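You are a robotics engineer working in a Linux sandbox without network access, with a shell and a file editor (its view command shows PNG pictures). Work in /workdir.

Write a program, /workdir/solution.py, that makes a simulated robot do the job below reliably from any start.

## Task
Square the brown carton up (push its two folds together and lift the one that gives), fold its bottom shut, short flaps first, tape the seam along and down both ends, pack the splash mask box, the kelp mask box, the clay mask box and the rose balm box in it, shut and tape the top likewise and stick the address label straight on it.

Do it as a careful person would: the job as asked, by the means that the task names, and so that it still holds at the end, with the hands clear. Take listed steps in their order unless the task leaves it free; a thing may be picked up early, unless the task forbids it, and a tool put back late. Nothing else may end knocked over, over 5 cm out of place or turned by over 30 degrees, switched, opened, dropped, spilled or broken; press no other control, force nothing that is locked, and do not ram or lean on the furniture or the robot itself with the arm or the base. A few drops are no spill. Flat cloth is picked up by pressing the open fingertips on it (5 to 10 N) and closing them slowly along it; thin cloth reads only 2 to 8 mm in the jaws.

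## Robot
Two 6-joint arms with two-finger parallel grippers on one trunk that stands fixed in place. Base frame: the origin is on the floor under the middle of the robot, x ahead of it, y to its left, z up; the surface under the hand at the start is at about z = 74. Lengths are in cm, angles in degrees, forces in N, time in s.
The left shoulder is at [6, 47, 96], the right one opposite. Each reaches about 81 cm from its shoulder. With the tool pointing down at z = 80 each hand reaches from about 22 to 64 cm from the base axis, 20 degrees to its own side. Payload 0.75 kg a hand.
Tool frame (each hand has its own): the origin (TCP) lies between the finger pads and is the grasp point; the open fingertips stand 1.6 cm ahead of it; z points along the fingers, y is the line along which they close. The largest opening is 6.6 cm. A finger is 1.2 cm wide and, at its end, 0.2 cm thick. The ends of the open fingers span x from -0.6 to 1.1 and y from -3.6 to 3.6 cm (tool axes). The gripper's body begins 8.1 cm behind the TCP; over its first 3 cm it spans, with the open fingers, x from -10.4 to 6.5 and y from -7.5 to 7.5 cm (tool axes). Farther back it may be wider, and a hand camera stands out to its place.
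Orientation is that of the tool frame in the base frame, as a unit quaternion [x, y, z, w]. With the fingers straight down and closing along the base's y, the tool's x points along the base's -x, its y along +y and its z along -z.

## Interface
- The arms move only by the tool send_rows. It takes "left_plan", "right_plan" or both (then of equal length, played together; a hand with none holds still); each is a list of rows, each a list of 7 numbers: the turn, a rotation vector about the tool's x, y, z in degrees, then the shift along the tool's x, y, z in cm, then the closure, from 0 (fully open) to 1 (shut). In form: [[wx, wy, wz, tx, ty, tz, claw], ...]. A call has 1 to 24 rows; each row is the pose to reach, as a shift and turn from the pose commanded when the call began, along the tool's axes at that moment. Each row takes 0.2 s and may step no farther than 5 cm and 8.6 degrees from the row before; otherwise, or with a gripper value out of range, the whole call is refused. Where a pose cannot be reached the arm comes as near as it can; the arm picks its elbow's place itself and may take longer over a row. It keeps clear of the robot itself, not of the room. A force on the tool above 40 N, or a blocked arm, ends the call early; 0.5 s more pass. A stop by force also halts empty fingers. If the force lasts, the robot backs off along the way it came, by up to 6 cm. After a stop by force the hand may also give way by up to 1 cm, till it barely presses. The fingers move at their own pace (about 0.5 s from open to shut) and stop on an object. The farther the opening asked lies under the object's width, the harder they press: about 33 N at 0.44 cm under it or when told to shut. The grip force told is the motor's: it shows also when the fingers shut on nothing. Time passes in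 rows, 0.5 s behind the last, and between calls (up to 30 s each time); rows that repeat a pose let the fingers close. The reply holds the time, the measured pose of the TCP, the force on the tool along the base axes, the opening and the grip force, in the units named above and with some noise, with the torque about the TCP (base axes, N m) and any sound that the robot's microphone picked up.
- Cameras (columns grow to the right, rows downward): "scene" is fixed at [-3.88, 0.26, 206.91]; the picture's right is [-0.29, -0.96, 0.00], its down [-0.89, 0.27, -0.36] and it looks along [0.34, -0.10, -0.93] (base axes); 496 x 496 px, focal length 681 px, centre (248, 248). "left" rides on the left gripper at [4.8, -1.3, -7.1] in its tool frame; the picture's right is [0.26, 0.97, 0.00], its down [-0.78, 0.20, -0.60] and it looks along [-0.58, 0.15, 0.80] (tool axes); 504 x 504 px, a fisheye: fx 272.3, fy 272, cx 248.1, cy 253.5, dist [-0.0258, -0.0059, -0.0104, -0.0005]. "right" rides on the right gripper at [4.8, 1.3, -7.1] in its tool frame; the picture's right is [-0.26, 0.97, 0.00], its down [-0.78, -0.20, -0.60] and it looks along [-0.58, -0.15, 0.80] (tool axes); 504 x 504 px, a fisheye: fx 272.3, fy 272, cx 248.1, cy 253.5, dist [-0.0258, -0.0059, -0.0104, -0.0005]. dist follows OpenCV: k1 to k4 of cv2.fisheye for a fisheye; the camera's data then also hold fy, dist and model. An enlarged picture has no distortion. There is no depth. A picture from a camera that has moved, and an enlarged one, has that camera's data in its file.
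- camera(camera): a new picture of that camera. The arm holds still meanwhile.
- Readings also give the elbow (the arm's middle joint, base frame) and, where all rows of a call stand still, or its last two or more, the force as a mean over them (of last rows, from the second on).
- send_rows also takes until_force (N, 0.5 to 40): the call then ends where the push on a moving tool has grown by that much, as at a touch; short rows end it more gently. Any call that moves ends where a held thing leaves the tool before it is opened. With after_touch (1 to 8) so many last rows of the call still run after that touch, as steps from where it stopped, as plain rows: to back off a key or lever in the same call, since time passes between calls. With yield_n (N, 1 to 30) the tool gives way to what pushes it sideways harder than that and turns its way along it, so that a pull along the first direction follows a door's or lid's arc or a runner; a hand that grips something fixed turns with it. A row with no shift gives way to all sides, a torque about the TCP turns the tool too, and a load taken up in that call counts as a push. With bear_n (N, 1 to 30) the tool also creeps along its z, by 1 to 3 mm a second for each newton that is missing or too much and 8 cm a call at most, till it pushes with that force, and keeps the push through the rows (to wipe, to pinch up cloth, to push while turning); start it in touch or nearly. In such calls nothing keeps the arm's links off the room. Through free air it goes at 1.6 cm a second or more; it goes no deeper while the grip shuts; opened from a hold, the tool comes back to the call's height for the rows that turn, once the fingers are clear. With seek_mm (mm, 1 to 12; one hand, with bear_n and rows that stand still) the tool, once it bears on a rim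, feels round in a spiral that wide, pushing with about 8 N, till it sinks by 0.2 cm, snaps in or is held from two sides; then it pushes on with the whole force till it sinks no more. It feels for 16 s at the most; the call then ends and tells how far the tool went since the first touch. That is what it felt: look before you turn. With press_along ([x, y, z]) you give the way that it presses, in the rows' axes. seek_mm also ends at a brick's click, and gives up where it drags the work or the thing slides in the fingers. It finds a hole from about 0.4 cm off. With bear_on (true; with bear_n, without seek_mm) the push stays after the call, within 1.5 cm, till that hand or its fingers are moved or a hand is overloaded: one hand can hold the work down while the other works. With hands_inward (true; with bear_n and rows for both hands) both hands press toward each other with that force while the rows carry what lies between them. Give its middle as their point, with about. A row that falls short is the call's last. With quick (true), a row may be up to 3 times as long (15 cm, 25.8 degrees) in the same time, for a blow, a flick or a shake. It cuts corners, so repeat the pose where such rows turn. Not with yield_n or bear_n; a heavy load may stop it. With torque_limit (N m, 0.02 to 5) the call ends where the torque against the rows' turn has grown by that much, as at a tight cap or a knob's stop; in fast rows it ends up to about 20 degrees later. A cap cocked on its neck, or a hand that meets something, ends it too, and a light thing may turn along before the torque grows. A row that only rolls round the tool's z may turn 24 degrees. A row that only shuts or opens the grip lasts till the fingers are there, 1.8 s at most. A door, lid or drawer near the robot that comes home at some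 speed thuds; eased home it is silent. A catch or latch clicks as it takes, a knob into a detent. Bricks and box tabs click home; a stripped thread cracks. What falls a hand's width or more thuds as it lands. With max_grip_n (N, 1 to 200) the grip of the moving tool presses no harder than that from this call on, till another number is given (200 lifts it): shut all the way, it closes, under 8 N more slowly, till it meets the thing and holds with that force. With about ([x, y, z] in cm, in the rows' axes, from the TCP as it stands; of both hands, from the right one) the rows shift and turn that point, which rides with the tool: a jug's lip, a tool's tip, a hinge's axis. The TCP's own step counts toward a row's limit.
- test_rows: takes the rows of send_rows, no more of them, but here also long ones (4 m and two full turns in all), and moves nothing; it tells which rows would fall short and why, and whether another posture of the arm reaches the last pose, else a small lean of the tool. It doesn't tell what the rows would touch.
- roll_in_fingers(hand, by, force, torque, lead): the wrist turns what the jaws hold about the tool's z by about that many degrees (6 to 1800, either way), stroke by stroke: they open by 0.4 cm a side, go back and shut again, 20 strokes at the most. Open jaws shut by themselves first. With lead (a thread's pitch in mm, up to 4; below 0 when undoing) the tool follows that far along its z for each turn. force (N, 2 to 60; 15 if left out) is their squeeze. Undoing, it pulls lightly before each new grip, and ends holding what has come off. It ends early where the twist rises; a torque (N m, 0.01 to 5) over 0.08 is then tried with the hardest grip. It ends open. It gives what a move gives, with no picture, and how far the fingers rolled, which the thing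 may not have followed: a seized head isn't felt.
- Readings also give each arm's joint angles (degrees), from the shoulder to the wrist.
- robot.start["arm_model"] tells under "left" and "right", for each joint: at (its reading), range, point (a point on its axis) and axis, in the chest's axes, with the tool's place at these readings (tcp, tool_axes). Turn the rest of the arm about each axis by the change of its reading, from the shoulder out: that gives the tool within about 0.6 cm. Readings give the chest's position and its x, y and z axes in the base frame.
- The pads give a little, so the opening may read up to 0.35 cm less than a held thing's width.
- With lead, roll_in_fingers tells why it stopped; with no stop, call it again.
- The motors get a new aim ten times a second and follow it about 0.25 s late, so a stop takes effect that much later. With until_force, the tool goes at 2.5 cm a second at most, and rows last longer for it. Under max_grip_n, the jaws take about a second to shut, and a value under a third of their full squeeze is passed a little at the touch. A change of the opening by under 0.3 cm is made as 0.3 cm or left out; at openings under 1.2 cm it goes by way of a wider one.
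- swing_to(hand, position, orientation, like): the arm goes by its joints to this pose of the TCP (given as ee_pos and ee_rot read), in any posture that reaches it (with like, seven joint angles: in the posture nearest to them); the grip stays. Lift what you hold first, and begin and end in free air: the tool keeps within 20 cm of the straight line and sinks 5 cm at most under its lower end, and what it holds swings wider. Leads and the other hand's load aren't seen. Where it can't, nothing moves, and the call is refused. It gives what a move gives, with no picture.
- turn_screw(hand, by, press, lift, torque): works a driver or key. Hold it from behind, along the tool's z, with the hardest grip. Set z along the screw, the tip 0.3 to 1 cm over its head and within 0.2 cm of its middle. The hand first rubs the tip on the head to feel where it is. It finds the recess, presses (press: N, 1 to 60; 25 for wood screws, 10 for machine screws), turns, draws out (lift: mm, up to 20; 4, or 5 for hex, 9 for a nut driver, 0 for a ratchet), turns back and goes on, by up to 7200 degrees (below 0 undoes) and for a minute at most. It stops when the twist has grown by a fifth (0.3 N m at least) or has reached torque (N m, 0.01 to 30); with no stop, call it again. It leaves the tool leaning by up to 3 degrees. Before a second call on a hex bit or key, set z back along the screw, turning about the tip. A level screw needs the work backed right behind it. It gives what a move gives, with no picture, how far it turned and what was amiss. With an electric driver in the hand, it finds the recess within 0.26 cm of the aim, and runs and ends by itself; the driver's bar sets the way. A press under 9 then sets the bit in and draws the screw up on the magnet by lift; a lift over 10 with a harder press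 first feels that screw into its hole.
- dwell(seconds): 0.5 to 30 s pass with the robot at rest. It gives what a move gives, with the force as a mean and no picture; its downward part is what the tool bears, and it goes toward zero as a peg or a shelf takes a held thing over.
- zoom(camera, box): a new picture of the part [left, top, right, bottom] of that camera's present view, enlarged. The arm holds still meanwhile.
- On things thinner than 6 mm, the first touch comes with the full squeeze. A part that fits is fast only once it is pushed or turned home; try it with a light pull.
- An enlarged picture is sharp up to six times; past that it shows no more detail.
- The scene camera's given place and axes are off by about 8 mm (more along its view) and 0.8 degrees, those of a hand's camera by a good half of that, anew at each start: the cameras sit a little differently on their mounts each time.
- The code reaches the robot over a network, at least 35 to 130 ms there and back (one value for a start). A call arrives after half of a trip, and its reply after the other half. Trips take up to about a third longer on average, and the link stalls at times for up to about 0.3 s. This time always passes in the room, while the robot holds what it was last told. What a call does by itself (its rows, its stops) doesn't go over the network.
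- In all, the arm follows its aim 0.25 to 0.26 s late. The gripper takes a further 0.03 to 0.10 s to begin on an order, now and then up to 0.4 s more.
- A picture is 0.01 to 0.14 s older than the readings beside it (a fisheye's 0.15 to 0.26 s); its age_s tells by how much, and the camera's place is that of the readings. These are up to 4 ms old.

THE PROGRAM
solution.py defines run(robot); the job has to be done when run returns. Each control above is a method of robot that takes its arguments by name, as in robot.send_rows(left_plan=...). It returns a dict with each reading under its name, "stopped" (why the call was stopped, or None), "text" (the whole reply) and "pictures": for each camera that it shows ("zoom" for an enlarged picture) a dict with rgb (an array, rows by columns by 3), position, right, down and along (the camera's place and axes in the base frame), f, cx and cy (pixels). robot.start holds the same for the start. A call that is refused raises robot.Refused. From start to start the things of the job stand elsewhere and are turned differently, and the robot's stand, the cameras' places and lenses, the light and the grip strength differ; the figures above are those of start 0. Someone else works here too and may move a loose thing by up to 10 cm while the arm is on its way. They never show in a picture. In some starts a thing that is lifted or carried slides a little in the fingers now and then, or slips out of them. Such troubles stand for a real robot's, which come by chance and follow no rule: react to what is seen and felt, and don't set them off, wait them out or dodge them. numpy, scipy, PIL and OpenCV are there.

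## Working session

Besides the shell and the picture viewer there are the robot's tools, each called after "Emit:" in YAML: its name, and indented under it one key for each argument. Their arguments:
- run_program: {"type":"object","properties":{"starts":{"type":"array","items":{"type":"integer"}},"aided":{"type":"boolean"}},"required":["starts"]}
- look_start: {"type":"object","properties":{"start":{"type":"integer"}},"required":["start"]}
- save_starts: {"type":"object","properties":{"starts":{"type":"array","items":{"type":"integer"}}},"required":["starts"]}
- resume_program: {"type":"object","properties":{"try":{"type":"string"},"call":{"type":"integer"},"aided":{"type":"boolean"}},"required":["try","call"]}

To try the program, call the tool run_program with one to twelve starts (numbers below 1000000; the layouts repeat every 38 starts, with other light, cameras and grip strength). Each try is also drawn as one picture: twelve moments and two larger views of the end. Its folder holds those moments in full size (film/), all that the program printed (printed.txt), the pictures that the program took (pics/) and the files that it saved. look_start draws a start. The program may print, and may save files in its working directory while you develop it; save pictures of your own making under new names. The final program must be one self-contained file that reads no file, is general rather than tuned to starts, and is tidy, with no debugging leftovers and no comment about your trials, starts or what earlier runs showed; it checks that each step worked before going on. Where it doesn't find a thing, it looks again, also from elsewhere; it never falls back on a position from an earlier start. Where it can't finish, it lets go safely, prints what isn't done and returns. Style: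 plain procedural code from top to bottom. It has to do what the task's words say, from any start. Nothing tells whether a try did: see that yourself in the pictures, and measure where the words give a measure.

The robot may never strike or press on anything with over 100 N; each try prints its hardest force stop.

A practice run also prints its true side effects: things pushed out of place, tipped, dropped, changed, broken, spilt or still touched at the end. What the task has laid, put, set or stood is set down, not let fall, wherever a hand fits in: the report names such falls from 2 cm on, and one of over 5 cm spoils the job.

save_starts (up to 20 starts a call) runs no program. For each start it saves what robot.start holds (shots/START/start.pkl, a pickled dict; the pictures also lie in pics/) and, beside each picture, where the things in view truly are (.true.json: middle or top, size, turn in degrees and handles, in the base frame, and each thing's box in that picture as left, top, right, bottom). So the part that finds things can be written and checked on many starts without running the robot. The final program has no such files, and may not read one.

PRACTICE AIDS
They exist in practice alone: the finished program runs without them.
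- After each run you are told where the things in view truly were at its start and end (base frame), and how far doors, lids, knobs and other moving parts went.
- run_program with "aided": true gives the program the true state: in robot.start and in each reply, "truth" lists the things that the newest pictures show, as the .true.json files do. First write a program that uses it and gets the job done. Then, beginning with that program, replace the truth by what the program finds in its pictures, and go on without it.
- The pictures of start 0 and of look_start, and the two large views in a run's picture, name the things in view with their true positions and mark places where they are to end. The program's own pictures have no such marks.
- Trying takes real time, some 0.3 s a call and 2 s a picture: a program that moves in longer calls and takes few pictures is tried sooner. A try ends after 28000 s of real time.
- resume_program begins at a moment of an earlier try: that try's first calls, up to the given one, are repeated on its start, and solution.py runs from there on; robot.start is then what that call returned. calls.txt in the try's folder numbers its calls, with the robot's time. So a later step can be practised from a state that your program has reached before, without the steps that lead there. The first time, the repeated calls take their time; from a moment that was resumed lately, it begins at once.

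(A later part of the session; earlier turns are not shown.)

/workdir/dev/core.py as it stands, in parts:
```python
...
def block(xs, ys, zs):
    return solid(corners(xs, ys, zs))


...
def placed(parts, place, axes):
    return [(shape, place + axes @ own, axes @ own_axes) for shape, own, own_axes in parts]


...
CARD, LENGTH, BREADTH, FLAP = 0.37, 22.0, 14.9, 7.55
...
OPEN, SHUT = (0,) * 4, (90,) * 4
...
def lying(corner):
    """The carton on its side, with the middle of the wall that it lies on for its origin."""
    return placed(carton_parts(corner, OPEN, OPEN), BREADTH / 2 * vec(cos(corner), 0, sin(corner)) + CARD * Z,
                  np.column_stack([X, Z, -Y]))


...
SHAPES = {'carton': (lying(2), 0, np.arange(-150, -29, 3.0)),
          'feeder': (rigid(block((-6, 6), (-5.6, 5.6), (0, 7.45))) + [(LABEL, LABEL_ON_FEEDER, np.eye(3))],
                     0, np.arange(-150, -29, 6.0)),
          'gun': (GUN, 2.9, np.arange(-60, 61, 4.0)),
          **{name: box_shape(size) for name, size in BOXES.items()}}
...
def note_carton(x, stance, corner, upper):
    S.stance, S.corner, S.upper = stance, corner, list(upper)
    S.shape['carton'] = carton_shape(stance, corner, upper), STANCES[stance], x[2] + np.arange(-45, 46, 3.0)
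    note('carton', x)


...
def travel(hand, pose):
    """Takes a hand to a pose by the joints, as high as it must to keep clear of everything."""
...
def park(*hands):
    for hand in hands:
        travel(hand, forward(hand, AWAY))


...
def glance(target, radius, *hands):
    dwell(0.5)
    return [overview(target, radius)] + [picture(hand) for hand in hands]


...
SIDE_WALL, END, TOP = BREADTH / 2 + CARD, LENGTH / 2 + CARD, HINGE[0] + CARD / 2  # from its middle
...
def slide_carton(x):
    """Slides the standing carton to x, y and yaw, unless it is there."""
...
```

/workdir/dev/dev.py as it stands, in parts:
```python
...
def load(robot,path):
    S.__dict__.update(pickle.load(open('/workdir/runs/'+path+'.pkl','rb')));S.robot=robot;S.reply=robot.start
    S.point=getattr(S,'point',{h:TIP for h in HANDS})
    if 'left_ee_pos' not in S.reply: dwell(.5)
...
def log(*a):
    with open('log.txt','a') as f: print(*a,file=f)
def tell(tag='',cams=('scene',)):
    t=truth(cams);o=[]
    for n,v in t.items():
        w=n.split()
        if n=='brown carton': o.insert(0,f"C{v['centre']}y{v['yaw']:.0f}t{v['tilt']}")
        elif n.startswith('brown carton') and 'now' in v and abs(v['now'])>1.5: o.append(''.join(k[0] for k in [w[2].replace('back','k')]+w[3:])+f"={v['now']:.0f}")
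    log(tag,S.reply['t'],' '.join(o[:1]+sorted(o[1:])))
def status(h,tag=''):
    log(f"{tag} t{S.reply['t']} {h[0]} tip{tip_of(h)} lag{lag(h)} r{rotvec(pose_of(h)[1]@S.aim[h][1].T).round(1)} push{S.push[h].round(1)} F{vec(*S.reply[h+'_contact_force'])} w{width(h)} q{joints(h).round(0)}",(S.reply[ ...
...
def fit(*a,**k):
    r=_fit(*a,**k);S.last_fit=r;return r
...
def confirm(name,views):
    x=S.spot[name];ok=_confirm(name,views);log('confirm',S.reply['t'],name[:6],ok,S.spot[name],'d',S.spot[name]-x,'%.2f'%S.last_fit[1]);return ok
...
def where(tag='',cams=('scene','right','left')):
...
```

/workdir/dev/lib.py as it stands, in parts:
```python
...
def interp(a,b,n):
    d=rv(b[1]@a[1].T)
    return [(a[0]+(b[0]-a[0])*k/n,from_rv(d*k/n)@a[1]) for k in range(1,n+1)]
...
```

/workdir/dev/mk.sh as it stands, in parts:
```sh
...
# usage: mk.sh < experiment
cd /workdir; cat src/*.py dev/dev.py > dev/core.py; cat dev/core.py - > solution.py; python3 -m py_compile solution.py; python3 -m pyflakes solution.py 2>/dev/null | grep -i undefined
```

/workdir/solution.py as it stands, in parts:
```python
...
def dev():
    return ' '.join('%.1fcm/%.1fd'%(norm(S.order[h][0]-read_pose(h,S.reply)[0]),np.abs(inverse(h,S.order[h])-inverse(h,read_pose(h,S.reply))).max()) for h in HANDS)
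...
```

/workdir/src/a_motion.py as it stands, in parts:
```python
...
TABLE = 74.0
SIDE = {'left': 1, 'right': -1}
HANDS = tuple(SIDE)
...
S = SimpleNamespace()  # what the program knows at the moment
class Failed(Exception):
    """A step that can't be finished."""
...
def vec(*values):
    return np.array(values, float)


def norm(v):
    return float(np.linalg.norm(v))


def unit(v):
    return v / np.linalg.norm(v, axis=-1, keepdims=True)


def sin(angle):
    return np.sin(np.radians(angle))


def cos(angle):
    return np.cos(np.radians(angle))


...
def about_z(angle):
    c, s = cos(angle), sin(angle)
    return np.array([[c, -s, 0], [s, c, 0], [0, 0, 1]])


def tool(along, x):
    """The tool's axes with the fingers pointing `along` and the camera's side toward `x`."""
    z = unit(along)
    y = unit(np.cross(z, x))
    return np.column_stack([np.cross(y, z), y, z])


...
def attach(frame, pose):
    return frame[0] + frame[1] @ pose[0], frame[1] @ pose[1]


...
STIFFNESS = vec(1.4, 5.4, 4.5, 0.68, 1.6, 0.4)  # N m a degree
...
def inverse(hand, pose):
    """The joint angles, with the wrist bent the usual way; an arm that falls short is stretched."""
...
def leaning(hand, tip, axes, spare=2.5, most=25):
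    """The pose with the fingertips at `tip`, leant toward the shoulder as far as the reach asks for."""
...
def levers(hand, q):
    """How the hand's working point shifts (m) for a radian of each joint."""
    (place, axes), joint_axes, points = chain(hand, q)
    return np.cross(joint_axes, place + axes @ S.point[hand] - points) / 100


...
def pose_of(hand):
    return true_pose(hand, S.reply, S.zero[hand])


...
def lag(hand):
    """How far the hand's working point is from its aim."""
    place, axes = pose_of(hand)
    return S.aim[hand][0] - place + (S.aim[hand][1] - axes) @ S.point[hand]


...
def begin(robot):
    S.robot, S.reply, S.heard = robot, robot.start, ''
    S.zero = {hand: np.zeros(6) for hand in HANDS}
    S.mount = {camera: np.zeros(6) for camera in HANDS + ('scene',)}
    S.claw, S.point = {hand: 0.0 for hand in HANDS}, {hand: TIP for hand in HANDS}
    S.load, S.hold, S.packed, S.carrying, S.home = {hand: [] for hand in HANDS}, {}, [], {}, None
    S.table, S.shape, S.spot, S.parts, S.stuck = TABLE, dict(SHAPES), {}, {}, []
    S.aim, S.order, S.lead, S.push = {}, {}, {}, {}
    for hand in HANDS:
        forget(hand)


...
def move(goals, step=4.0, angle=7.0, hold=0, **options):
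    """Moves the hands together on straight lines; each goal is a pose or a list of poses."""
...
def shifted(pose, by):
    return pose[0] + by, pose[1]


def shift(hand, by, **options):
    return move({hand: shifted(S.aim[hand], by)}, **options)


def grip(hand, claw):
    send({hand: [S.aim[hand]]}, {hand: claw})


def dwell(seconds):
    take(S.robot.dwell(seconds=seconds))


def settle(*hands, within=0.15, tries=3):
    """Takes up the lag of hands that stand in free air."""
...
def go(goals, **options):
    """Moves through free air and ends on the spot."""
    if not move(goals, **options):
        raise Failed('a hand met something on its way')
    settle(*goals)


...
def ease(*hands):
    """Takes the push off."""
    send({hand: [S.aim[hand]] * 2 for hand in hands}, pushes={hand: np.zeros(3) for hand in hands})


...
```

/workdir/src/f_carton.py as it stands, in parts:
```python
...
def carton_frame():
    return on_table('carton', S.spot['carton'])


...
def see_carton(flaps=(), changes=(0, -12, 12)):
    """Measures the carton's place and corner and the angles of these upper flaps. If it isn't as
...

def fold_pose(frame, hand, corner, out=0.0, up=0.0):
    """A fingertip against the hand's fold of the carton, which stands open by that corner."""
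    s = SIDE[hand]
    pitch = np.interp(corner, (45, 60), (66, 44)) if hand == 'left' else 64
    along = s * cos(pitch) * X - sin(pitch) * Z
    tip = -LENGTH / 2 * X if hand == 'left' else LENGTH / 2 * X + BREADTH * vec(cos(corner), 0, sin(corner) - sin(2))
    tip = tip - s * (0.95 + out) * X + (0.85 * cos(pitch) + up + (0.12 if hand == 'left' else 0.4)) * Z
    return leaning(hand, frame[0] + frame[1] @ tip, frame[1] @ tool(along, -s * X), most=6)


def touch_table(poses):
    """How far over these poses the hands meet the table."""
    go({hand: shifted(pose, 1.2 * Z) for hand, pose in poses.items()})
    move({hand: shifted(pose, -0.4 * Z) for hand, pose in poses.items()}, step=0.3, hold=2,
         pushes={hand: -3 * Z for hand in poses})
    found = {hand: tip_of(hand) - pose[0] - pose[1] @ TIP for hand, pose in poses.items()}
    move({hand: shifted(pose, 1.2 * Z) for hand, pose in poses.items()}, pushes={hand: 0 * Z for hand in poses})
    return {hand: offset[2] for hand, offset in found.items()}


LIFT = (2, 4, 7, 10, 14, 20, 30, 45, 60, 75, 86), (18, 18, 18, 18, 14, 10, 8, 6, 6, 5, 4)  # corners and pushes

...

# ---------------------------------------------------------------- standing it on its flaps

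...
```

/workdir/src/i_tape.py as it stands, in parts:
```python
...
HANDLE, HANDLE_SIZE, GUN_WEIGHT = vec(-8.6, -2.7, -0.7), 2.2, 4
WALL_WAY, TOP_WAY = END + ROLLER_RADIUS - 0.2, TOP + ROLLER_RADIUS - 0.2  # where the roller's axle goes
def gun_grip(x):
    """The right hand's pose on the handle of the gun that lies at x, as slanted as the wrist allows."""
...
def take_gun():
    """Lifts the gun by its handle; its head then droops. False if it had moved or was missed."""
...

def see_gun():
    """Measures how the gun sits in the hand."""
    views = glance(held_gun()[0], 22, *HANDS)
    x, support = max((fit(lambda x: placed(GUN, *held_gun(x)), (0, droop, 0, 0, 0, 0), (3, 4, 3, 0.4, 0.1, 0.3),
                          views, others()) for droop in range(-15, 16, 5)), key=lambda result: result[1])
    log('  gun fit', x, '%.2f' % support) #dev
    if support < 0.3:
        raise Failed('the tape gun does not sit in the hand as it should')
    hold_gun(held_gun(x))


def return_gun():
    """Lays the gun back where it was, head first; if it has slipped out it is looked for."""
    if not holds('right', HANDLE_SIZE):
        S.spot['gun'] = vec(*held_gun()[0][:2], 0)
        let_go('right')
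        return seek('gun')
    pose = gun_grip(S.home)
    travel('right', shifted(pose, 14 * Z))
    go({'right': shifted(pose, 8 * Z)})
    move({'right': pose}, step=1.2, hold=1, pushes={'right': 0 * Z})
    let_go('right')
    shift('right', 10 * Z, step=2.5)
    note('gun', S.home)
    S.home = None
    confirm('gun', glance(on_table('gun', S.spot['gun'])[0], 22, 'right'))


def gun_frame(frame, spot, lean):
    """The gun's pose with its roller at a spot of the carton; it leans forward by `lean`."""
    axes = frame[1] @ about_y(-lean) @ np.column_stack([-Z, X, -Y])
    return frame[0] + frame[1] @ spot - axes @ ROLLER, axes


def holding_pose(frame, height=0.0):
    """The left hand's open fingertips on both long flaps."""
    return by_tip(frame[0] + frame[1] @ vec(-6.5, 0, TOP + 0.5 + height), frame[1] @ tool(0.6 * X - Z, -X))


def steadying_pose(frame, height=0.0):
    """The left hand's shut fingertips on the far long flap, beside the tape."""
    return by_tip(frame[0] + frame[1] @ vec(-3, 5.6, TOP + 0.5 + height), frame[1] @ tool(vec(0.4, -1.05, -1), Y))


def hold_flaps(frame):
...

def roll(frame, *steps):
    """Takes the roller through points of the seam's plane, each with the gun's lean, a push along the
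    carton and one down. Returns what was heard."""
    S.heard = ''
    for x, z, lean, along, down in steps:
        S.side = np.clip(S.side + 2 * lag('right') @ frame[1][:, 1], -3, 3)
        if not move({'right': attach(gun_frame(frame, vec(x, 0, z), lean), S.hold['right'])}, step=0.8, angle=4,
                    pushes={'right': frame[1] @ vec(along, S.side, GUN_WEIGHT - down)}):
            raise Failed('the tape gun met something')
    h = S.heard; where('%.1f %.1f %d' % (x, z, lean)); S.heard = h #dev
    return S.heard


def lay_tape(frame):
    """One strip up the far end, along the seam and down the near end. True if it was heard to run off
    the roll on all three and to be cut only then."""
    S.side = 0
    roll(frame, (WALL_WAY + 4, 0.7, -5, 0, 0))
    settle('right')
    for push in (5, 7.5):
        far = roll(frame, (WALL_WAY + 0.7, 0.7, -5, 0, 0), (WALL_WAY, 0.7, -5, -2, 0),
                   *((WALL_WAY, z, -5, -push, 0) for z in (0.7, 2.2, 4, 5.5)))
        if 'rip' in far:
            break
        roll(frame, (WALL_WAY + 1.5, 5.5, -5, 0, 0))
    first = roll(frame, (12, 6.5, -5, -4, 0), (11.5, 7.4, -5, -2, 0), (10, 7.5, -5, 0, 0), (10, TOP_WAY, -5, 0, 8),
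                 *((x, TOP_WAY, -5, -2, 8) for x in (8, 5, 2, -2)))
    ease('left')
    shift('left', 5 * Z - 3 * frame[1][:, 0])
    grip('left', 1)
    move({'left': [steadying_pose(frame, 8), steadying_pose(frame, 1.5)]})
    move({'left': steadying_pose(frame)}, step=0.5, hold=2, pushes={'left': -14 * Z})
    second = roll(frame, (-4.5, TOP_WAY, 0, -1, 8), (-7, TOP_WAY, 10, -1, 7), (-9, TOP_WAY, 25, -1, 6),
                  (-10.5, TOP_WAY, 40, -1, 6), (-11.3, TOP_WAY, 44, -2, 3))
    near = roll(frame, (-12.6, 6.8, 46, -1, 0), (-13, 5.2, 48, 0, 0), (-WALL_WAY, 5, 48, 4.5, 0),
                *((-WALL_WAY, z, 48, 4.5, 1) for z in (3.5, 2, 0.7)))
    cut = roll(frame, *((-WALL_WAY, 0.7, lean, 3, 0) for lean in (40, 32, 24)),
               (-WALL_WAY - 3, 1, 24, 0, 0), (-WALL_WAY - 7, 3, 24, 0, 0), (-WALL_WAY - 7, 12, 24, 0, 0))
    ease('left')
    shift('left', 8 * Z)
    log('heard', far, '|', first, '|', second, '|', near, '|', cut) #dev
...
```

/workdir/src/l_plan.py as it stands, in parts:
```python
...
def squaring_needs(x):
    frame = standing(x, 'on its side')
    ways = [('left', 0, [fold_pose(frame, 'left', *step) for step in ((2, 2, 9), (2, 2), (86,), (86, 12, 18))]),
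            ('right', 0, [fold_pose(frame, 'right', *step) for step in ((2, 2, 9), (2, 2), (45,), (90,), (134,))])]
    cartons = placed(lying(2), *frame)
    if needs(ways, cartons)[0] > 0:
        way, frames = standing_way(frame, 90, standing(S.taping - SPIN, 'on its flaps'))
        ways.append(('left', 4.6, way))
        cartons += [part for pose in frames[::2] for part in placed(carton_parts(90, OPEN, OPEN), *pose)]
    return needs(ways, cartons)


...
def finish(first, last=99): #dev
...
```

```bash
cd /workdir; python3 - <<'E'
import re
def sub(path, old, new, count=1):
    s=open(path).read()
    assert s.count(old)>=1,(path,old[:60])
    open(path,'w').write(s.replace(old,new,count))
def cut(path, a, b, new):
    s=open(path).read();i=s.index(a);j=s.index(b,i) if b else len(s)
    open(path,'w').write(s[:i]+new+s[j:])
f='src/f_carton.py'
cut(f,'def fold_pose','def touch_table','''def fold_pose(frame, hand, corner, out=0.0, up=0.0):
    """A fingertip against the hand's fold of the carton, which stands open by that corner."""
    s = SIDE[hand]
    if hand == 'left':
        pitch, lift, fold = np.interp(corner, (35, 60), (72, 44)), 0.05, -LENGTH / 2 * X
    else:
        pitch, lift = np.interp(corner, (14, 45), (70, 64)), np.interp(corner, (14, 45), (0.15, 0.4))
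        fold = LENGTH / 2 * X + BREADTH * vec(cos(corner), 0, sin(corner) - sin(2))
    tip = fold - s * (0.95 + out) * X + (0.85 * cos(pitch) + up + lift) * Z
    axes = tool(s * cos(pitch) * X - sin(pitch) * Z, -s * X)
    return leaning(hand, frame[0] + frame[1] @ tip, frame[1] @ axes, 1.5, 12)


def hardest_squeeze(frame):
    """The push on the folds that winds no joint up by more than 6.2 degrees."""
    return 6.2 / max(np.abs(levers(hand, inverse(hand, fold_pose(frame, hand, 2))) @ frame[1][:, 0] / STIFFNESS).max()
                     for hand in HANDS)


''')
cut(f,'LIFT = (2','# ---------------------------------------------------------------- standing','''LIFT = (2, 4, 7, 10, 14, 20, 30, 45, 60, 75, 86), (17, 17, 17, 17, 14, 10, 8, 6, 6, 5, 4)  # corners and pushes


def bend_over(frame, out, up):
    """The right fingertip bears on the top corner and takes the walls far past square, so that they
    spring back to square."""
    u = frame[1][:, 0]
    move({'right': fold_pose(frame, 'right', 90, out, up - 0.6)}, step=0.3, hold=2, pushes={'right': -3 * u - 6 * Z})
    status('right', 'bears'); tell() #dev
    move({'left': [fold_pose(frame, 'left', 86, 3, 1), fold_pose(frame, 'left', 86, 12, 18)]}, pushes={'left': 0 * Z})
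    status('right', 'alone'); tell() #dev
    for corner, along, down in ((100, 2.5, 6), (115, 1.5, 5), (134, 0, 4)):
        move({'right': [fold_pose(frame, 'right', a, out, up - 0.5 * (corner < 120)) for a in (corner - 7, corner)]},
             step=0.8, pushes={'right': -along * u - down * Z})
        status('right', corner); tell() #dev
    dwell(20)
    move({'right': [fold_pose(frame, 'right', a, out, up) for a in range(128, 94, -8)]}, step=0.8,
         pushes={'right': -2 * Z})
    shift('right', 3 * Z, step=0.5, pushes={'right': 0 * Z})


def lift_fold():
    """Pushes the carton's two folds together and lifts the right one till the walls stand square."""
    for hand in HANDS:
        grip(hand, 1)
        travel(hand, fold_pose(carton_frame(), hand, 2, 2, 9))
    seen, first = S.spot['carton'], S.corner if S.corner > 6 else 2
    if not confirm('carton', glance(carton_frame()[0], 28, *HANDS)) or norm(S.spot['carton'] - seen) > 2:
        return
    frame = carton_frame()
    u, most = frame[1][:, 0], hardest_squeeze(frame)
    level = touch_table({'left': fold_pose(frame, 'left', 2, 1.5, -0.05),
                         'right': fold_pose(frame, 'right', 2, 1.5, -0.15)})
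    go({hand: fold_pose(frame, hand, first, 1.2, level[hand]) for hand in HANDS}, step=0.4)
    move({hand: fold_pose(frame, hand, first, -1, level[hand]) for hand in HANDS}, step=0.3, hold=1,
         pushes={'left': -2.5 * Z, 'right': -2 * Z})
    out = {hand: -1 + SIDE[hand] * lag(hand) @ u if first == 2 else -0.5 for hand in HANDS}
    log('level', vec(*level.values()), 'out', vec(*out.values()), 'most %.1f' % most) #dev
    for corner in [first] + [corner for corner in LIFT[0] if corner > first]:
        goals = {hand: fold_pose(frame, hand, corner, out[hand], level[hand]) for hand in HANDS}
        push = min(most, np.interp(corner, *LIFT)) * unit(goals['left'][0] - goals['right'][0])
        lifted = move(goals, step=0.5 if corner < 20 else 1, angle=4, hold=3 if corner == 2 else 0,
                      pushes={'left': -(push @ u) * u - 5 * Z, 'right': push - 2 * Z * (corner == 2)}) \\
            and max(norm(lag(hand)) for hand in HANDS) < 2.5
        if corner in (14, 86) or not lifted: status('left', corner); status('right'); tell() #dev
        if not lifted:
            move({hand: shifted(pose_of(hand), Z - 3 * SIDE[hand] * u) for hand in HANDS}, step=0.8,
                 pushes={hand: 0 * Z for hand in HANDS})
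            shift('left', 8 * Z)
            break
    else:
        bend_over(frame, out['right'], level['right'])
    shift('right', 8 * Z)
    note_carton(S.spot['carton'], 'on its side', 90, OPEN)
    see_carton(changes=(0, -88, -12, 12, -24, -36, -48, -60, -72))


''')
sub('src/l_plan.py',"""    cartons = placed(lying(2), *frame)
    if needs""","""    cartons = placed(lying(2), *frame)
    if hardest_squeeze(frame) < 15.5:
        return -1, []
    if needs""")
f='src/i_tape.py'
cut(f,'def roll(frame',None,'''def roll(frame, *steps):
    """Takes the roller through points of the seam's plane, each with the gun's lean, a push along the
    carton and one down. Returns how often the tape was heard to run off the roll."""
    before = S.heard.count('rip')
    for x, z, lean, along, down in steps:
        S.side = np.clip(S.side + 2 * lag('right') @ frame[1][:, 1], -3, 3)
        if not move({'right': attach(gun_frame(frame, vec(x, 0, z), lean), S.hold['right'])}, step=0.8, angle=4,
                    pushes={'right': frame[1] @ vec(along, S.side, GUN_WEIGHT - down)}) or norm(lag('right')) > 3.5:
            raise Failed('the tape gun caught on something')
    h = S.heard; where('%.1f %.1f %d r%d' % (x, z, lean, h.count('rip') - before)); S.heard = h #dev
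    return S.heard.count('rip') - before


def roll_on_wall(frame, end, heights, lean):
    """Presses the roller on the far (1) or near (-1) wall and rolls it through these heights, harder
    if no tape runs off. Returns where along the carton the roller went, and the push."""
    x = end * WALL_WAY
    for push in (4.5, 6, 7.5):
        roll(frame, (x + 0.7 * end, heights[0], lean, 0, 0))
        for _ in range(2):
            roll(frame, (x, heights[0], lean, -end * push, 0), (x, heights[0], lean, -end * push, 0))
            x -= end * np.clip(end * lag('right') @ frame[1][:, 0], 0, 1.2)
        if roll(frame, *((x, z, lean, -end * push, 0) for z in heights[:-1])):
            roll(frame, (x, heights[-1], lean, -end * push, 0))
            return x
        x = end * WALL_WAY
        roll(frame, (x + end, heights[-2], lean, 0, 0))
    raise Failed('the tape does not stick to the end of the carton')


def lay_tape(frame):
    """One strip up the far end, along the seam and down the near end, where it is cut."""
    S.side, S.heard = 0, ''
    roll(frame, (WALL_WAY + 4, 0.7, -5, 0, 0))
    settle('right')
    x = roll_on_wall(frame, 1, (0.7, 2.2, 4, 5.5), -5)
    roll(frame, (x, 6.5, -5, -3, 0), (12.4, 8.5, -5, 0, 0), (10, 8.5, -5, 0, 0), (10, TOP_WAY, -5, 0, 8))
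    first = roll(frame, *((x, TOP_WAY, -5, -2, 8) for x in (8, 5, 2, -2)))
    ease('left')
    shift('left', 5 * Z - 3 * frame[1][:, 0])
    grip('left', 1)
    move({'left': [steadying_pose(frame, 8), steadying_pose(frame, 1.5)]})
    move({'left': steadying_pose(frame)}, step=0.5, hold=2, pushes={'left': -14 * Z})
    second = roll(frame, (-4.5, TOP_WAY, 0, -1, 8), (-7, TOP_WAY, 10, -1, 7), (-9, TOP_WAY, 25, -1, 6),
                  (-10.5, TOP_WAY, 40, -1, 6), (-11.3, TOP_WAY, 44, -2, 3))
    roll(frame, (-13, 6.8, 46, -1, 0))
    for x in (-13.5, -14.2, -14.9, -15.6):
        roll(frame, (x, 4.6, 48, -1, 0))
        if lag('right')[2] > -0.6:
            break
    x = roll_on_wall(frame, -1, (4.6, 3.2, 1.8, 0.7), 48)
    whole = min(first, second) >= 2 and 'snap' not in S.heard
    roll(frame, *((x, 0.7, lean, 3, 0) for lean in (40, 32, 24)),
         (-WALL_WAY - 3, 1, 24, 0, 0), (-WALL_WAY - 7, 3, 24, 0, 0), (-WALL_WAY - 7, 12, 24, 0, 0))
    ease('left')
    shift('left', 8 * Z)
    log('heard', first, second, S.heard) #dev
    if not whole:
        raise Failed('the tape broke on its way')


STRIP = block((-10, 10), (-2.4, 2.4), (TOP - 0.02, TOP))


def tape_seam():
    """Holds the long flaps shut, tapes them, puts the gun back and looks at the strip."""
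    if S.stance not in S.taped:
        slide_carton(S.taping)
        fetch_gun()
        frame = carton_frame()
        travel('right', attach(gun_frame(frame, vec(END + 8, 0, TOP + 4), -10), S.hold['right']))
        grip('left', 0)
        travel('left', holding_pose(frame, 8))
        hold_flaps(frame)
        note_carton(S.spot['carton'], S.stance, S.corner, SHUT)
        see_gun()
        lay_tape(frame)
        S.taped.add(S.stance)
    if S.home is not None:
        fetch_gun()
        return_gun()
    note_carton(S.spot['carton'], S.stance, S.corner, SHUT)
    views = see_carton()
    x, support = max((fit(lambda x: [(STRIP, *attach(carton_frame(), (x[0] * Y, about_z(x[1]))))], (side, 0), (0.5, 2), views)
                      for side in (0, 1, -1)), key=lambda result: result[1])
    log('strip', x, '%.2f' % support) #dev
    if support < 0.3 or abs(x[0]) > 1.6:
        S.taped.remove(S.stance)
        raise Failed('the tape does not lie along the seam')
''')
sub(f,'''def see_gun():''','''def fetch_gun():
    if 'right' not in S.carrying and not any(take_gun() for _ in range(3)):
        raise Failed('the fingers miss the tape gun')


def see_gun():''')
cut(f,'def return_gun','    pose = gun_grip(S.home)','''def return_gun():
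    """Lays the gun back where it was, head first."""
    park('left')
''')
sub('src/a_motion.py',"S.table, S.shape, S.spot, S.parts, S.stuck = TABLE, dict(SHAPES), {}, {}, []","S.table, S.shape, S.spot, S.parts, S.stuck, S.taped = TABLE, dict(SHAPES), {}, {}, [], set()")
sub('dev/dev.py',"    S.point=getattr(","    S.taped=getattr(S,'taped',set());S.tilt=getattr(S,'tilt',{})\n    S.point=getattr(")
E
dev/mk.sh <<'E'
def run(robot):
    t=robot.start['t']
    if t<300: load(robot,'100_start13/s1'); finish(2,2)
    elif t<600: load(robot,'100_start24/s3'); finish(4,4)
    else: load(robot,'100_start0/s7'); finish(8)
E
```

```text
(no output)
```

Emit:
resume_program:
  try: "100_start13"
  call: 109
  aided: true

```text
start 13: the program ran to its end; ended at 655 s after 317 calls; force stops 0; side effects: none; picture: runs/102_start13/film.png
truly, at the start (base frame, cm): brown carton middle [40.9, -7.4, 74.2], turned -69.0 degrees; splash mask box middle [46.3, 12.3, 76.3], turned 5.0 degrees; brown carton inside top [36.3, -9.2, 81.8], turned -69.0 degrees; kelp mask box middle [62.3, 18.1, 75.8], turned -155.0 degrees; clay mask box middle [45.4, 27.3, 76.3], turned 112.0 degrees; rose balm box middle [35.5, 22.3, 75.6], turned -65.0 degrees; address label middle [57.1, 31.0, 81.5], turned -79.0 degrees; brown carton left bottom flap middle [31.2, -7.4, 74.8], turned to 0.0 degrees (shut 90.0, open 0.0); brown carton front bottom flap middle [32.1, -10.9, 74.2], turned to 0.0 degrees (shut 90.0, open 0.0); brown carton left wall middle [39.6, -4.2, 74.8], turned to 2.0 degrees (shut 90.0, open 0.0); brown carton back bottom flap middle [37.6, -24.8, 75.1], turned to 0.0 degrees (shut 90.0, open 0.0); brown carton back wall middle [46.3, -21.4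, 75.1], turned to 178.0 degrees (shut 90.0, open 0.0); brown carton left top flap middle [48.0, -0.9, 74.8], turned to 0.0 degrees (shut 90.0, open 0.0); brown carton front top flap middle [49.6, -4.0, 74.2], turned to 0.0 degrees (shut 90.0, open 0.0); brown carton back top flap middle [55.1, -18.0, 75.1], turned to 0.0 degrees (shut 90.0, open 0.0); label feeder middle [59.7, 31.5, 77.7], turned -79.0 degrees
truly, at the end (base frame, cm): brown carton middle [45.2, 5.5, 74.2], turned -80.0 degrees; splash mask box middle [35.7, 36.8, 76.3], turned -179.0 degrees; brown carton inside top [40.3, 4.6, 81.9], turned -80.0 degrees; kelp mask box middle [64.4, 18.3, 75.8], turned -156.0 degrees; clay mask box middle [36.8, 30.2, 76.3], turned -144.0 degrees; rose balm box middle [29.2, 24.7, 75.6], turned -90.0 degrees; address label middle [57.1, 31.0, 81.5], turned -79.0 degrees; kelp oil vial middle [34.7, 59.2, 76.8], turned -90.0 degrees; pink massage stone middle [48.2, 56.8, 78.5], turned -90.0 degrees; small pink bowl middle [38.2, 51.7, 75.8], turned -90.0 degrees; white clay brush middle [54.5, 56.7, 81.0], turned -90.0 degrees; jade face roller middle [60.1, 56.8, 80.8], turned -90.0 degrees; drying stand middle [53.7, 56.7, 75.5], turned -90.0 degrees; red tape gun middle [54.5, -45.3, 76.9], turned 8.0 degrees; bamboo tray middle [47.7, 75.2, 75.5], turned -90.0 degrees
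truly, parts that move: brown carton left bottom flap turns from 90 (shut) to 0 (open) degrees: 0 at the start, 0 to 0.2 on the way, 0.2 at the end; brown carton front bottom flap turns from 90 (shut) to 0 (open) degrees: 0 at the start, 0 to 0.1 on the way, -0 at the end; brown carton left wall turns from 90 (shut) to 0 (open) degrees: 2 at the start, 2 to 2 on the way, 2 at the end; brown carton back bottom flap turns from 90 (shut) to 0 (open) degrees: 0 at the start, 0 to 0.6 on the way, 0.6 at the end; brown carton back wall turns from 90 (shut) to 0 (open) degrees: 178 at the start, 178 to 178 on the way, 178 at the end; brown carton left top flap turns from 90 (shut) to 0 (open) degrees: 0 at the start, 0 to 0.3 on the way, 0.3 at the end; brown carton front top flap turns from 90 (shut) to 0 (open) degrees: 0 at the start, 0 to 0.1 on the way, -0 at the end; brown carton back top flap turns from 90 (shut) to 0 (open) degrees: 0 at the start, 0 to 0.5 on the way, 0.5 at the end
Trouble: a hand met something on its way.
Trouble: a hand met something on its way.
Trouble: a hand met something on its way.
Not done: square the carton up, fold its bottom shut, tape the bottom, turn the carton over, pack the boxes, fold the top shut, tape the top, stick the label on.
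```

Emit:
resume_program:
  try: "100_start24"
  call: 322
  aided: true

```text
start 24: the program ran to its end; ended at 1157 s after 581 calls; force stops 0; side effects: none; picture: runs/103_start24/film.png
truly, at the start (base frame, cm): brown carton middle [46.2, -3.3, 74.2], turned -90.0 degrees; splash mask box middle [47.6, 17.2, 76.3], turned 78.0 degrees; brown carton inside top [41.2, -3.3, 81.8], turned -90.0 degrees; kelp mask box middle [65.0, 14.0, 75.8], turned 129.0 degrees; clay mask box middle [46.6, 33.3, 76.3], turned -170.0 degrees; rose balm box middle [32.3, 23.3, 75.6], turned 86.0 degrees; address label middle [57.7, 27.8, 81.5], turned -90.0 degrees; brown carton front bottom flap middle [36.8, -3.3, 74.2], turned to 0.0 degrees (shut 90.0, open 0.0); brown carton back bottom flap middle [36.8, -18.2, 75.1], turned to 0.0 degrees (shut 90.0, open 0.0); brown carton left bottom flap middle [37.2, 0.3, 74.8], turned to 0.0 degrees (shut 90.0, open 0.0); brown carton back wall middle [46.2, -18.2, 75.1], turned to 178.0 degrees (shut 90.0, open 0.0); brown carton left wall middle [46.2, 0.3, 74.8], turned to 2.0 degrees (shut 90.0, open 0.0); label feeder middle [60.3, 27.7, 77.7], turned -90.0 degrees; small pink bowl middle [38.2, 51.7, 75.8], turned -90.0 degrees; brown carton front top flap middle [55.6, -3.3, 74.2], turned to 0.0 degrees (shut 90.0, open 0.0); brown carton left top flap middle [55.2, 0.3, 74.8], turned to 0.0 degrees (shut 90.0, open 0.0)
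truly, at the end (base frame, cm): brown carton middle [36.3, -18.1, 87.1], turned -28.0 degrees; splash mask box middle [34.9, 32.7, 76.3], turned 151.0 degrees; brown carton inside top [39.9, -11.3, 92.1], turned -28.0 degrees; kelp mask box middle [65.0, 14.0, 75.8], turned 129.0 degrees; clay mask box middle [46.6, 33.3, 76.3], turned -170.0 degrees; rose balm box middle [32.3, 23.3, 75.6], turned 86.0 degrees; address label middle [57.7, 27.8, 81.5], turned -90.0 degrees; kelp oil vial middle [34.7, 59.2, 76.8], turned -90.0 degrees; small pink bowl middle [38.2, 51.7, 75.8], turned -90.0 degrees; pink massage stone middle [48.2, 56.8, 78.5], turned -90.0 degrees; white clay brush middle [54.5, 56.7, 81.0], turned -90.0 degrees; jade face roller middle [60.1, 56.8, 80.8], turned -90.0 degrees; drying stand middle [53.7, 56.7, 75.5], turned -90.0 degrees; red tape gun middle [50.0, -45.4, 76.9], turned 7.0 degrees; bamboo tray middle [47.7, 75.2, 75.5], turned -90.0 degrees
truly, parts that move: brown carton front bottom flap turns from 90 (shut) to 0 (open) degrees: 0 at the start, -37.9 to 90.7 on the way, 90.2 at the end; brown carton back bottom flap turns from 90 (shut) to 0 (open) degrees: 0 at the start, -46 to 90.7 on the way, 90.3 at the end; brown carton left bottom flap turns from 90 (shut) to 0 (open) degrees: 0 at the start, 0 to 150.6 on the way, 90.8 at the end; brown carton back wall turns from 90 (shut) to 0 (open) degrees: 178 at the start, 45 to 178 on the way, 90.2 at the end; brown carton left wall turns from 90 (shut) to 0 (open) degrees: 2 at the start, 2 to 135 on the way, 89.8 at the end; brown carton front top flap turns from 90 (shut) to 0 (open) degrees: 0 at the start, -0.7 to 5.1 on the way, 0.2 at the end; brown carton left top flap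 turns from 90 (shut) to 0 (open) degrees: 0 at the start, 0 to 0 on the way, -0 at the end; brown carton back top flap turns from 90 (shut) to 0 (open) degrees: 0 at the start, -1.4 to 2.8 on the way, -0.4 at the end
Trouble: the tape does not stick to the end of the carton.
Trouble: the tape gun caught on something.
Trouble: the tape gun caught on something.
Not done: tape the bottom, turn the carton over, pack the boxes, fold the top shut, tape the top, stick the label on.
```

Emit:
resume_program:
  try: "100_start0"
  call: 898
  aided: true

```text
start 0: the program ran to its end; ended at 2077 s after 556 calls; force stops 0; side effects: none; picture: runs/104_start0/film.png
truly, at the start (base frame, cm): brown carton middle [37.4, -19.7, 74.2], turned -78.0 degrees; splash mask box middle [35.0, -3.0, 76.3], turned -2.0 degrees; brown carton inside top [32.5, -20.7, 81.8], turned -78.0 degrees; kelp mask box middle [60.9, -9.9, 75.8], turned 71.0 degrees; clay mask box middle [35.3, 8.9, 76.3], turned 40.0 degrees; rose balm box middle [31.0, 23.2, 75.6], turned 79.0 degrees; address label middle [53.8, 14.7, 81.5], turned -104.0 degrees; brown carton left wall middle [36.7, -16.2, 74.8], turned to 2.0 degrees (shut 90.0, open 0.0); brown carton left bottom flap middle [27.9, -18.1, 74.8], turned to 0.0 degrees (shut 90.0, open 0.0); brown carton front bottom flap middle [28.2, -21.6, 74.2], turned to 0.0 degrees (shut 90.0, open 0.0); brown carton back wall middle [40.4, -34.4, 75.1], turned to 178.0 degrees (shut 90.0, open 0.0); brown carton left top flap middle [45.5, -14.4, 74.8], turned to 0.0 degrees (shut 90.0, open 0.0); brown carton back bottom flap middle [31.3, -36.3, 75.1], turned to 0.0 degrees (shut 90.0, open 0.0); brown carton front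 top flap middle [46.6, -17.8, 74.2], turned to 0.0 degrees (shut 90.0, open 0.0); brown carton back top flap middle [49.6, -32.4, 75.1], turned to 0.0 degrees (shut 90.0, open 0.0); label feeder middle [56.4, 14.1, 77.7], turned -104.0 degrees
truly, at the end (base frame, cm): brown carton middle [33.8, -16.8, 79.7], turned 147.0 degrees; address label middle [53.8, 14.8, 81.5], turned -104.0 degrees; red tape gun middle [44.7, -51.9, 76.9], turned 7.0 degrees; small pink bowl middle [33.2, 36.7, 75.8], turned -90.0 degrees
truly, parts that move: brown carton left wall turns from 90 (shut) to 0 (open) degrees: 2 at the start, 2 to 135 on the way, 90.3 at the end; brown carton left bottom flap turns from 90 (shut) to 0 (open) degrees: 0 at the start, -0.9 to 148.1 on the way, 89.7 at the end; brown carton front bottom flap turns from 90 (shut) to 0 (open) degrees: 0 at the start, -38.1 to 90.4 on the way, 90 at the end; brown carton back wall turns from 90 (shut) to 0 (open) degrees: 178 at the start, 45 to 178 on the way, 89.7 at the end; brown carton left top flap turns from 90 (shut) to 0 (open) degrees: 0 at the start, 0 to 135.2 on the way, 89.9 at the end; brown carton back bottom flap turns from 90 (shut) to 0 (open) degrees: 0 at the start, -46.3 to 90.4 on the way, 90 at the end; brown carton front top flap turns from 90 (shut) to 0 (open) degrees: 0 at the start, -69.9 to 90.6 on the way, 89.9 at the end; brown carton back top flap turns from 90 (shut) to 0 (open) degrees: 0 at the start, -74.8 to 90.5 on the way, 90.2 at the end
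Trouble: the tape broke on its way.
Trouble: the tape broke on its way.
Trouble: the tape does not stick to the end of the carton.
Not done: tape the top, stick the label on.
```

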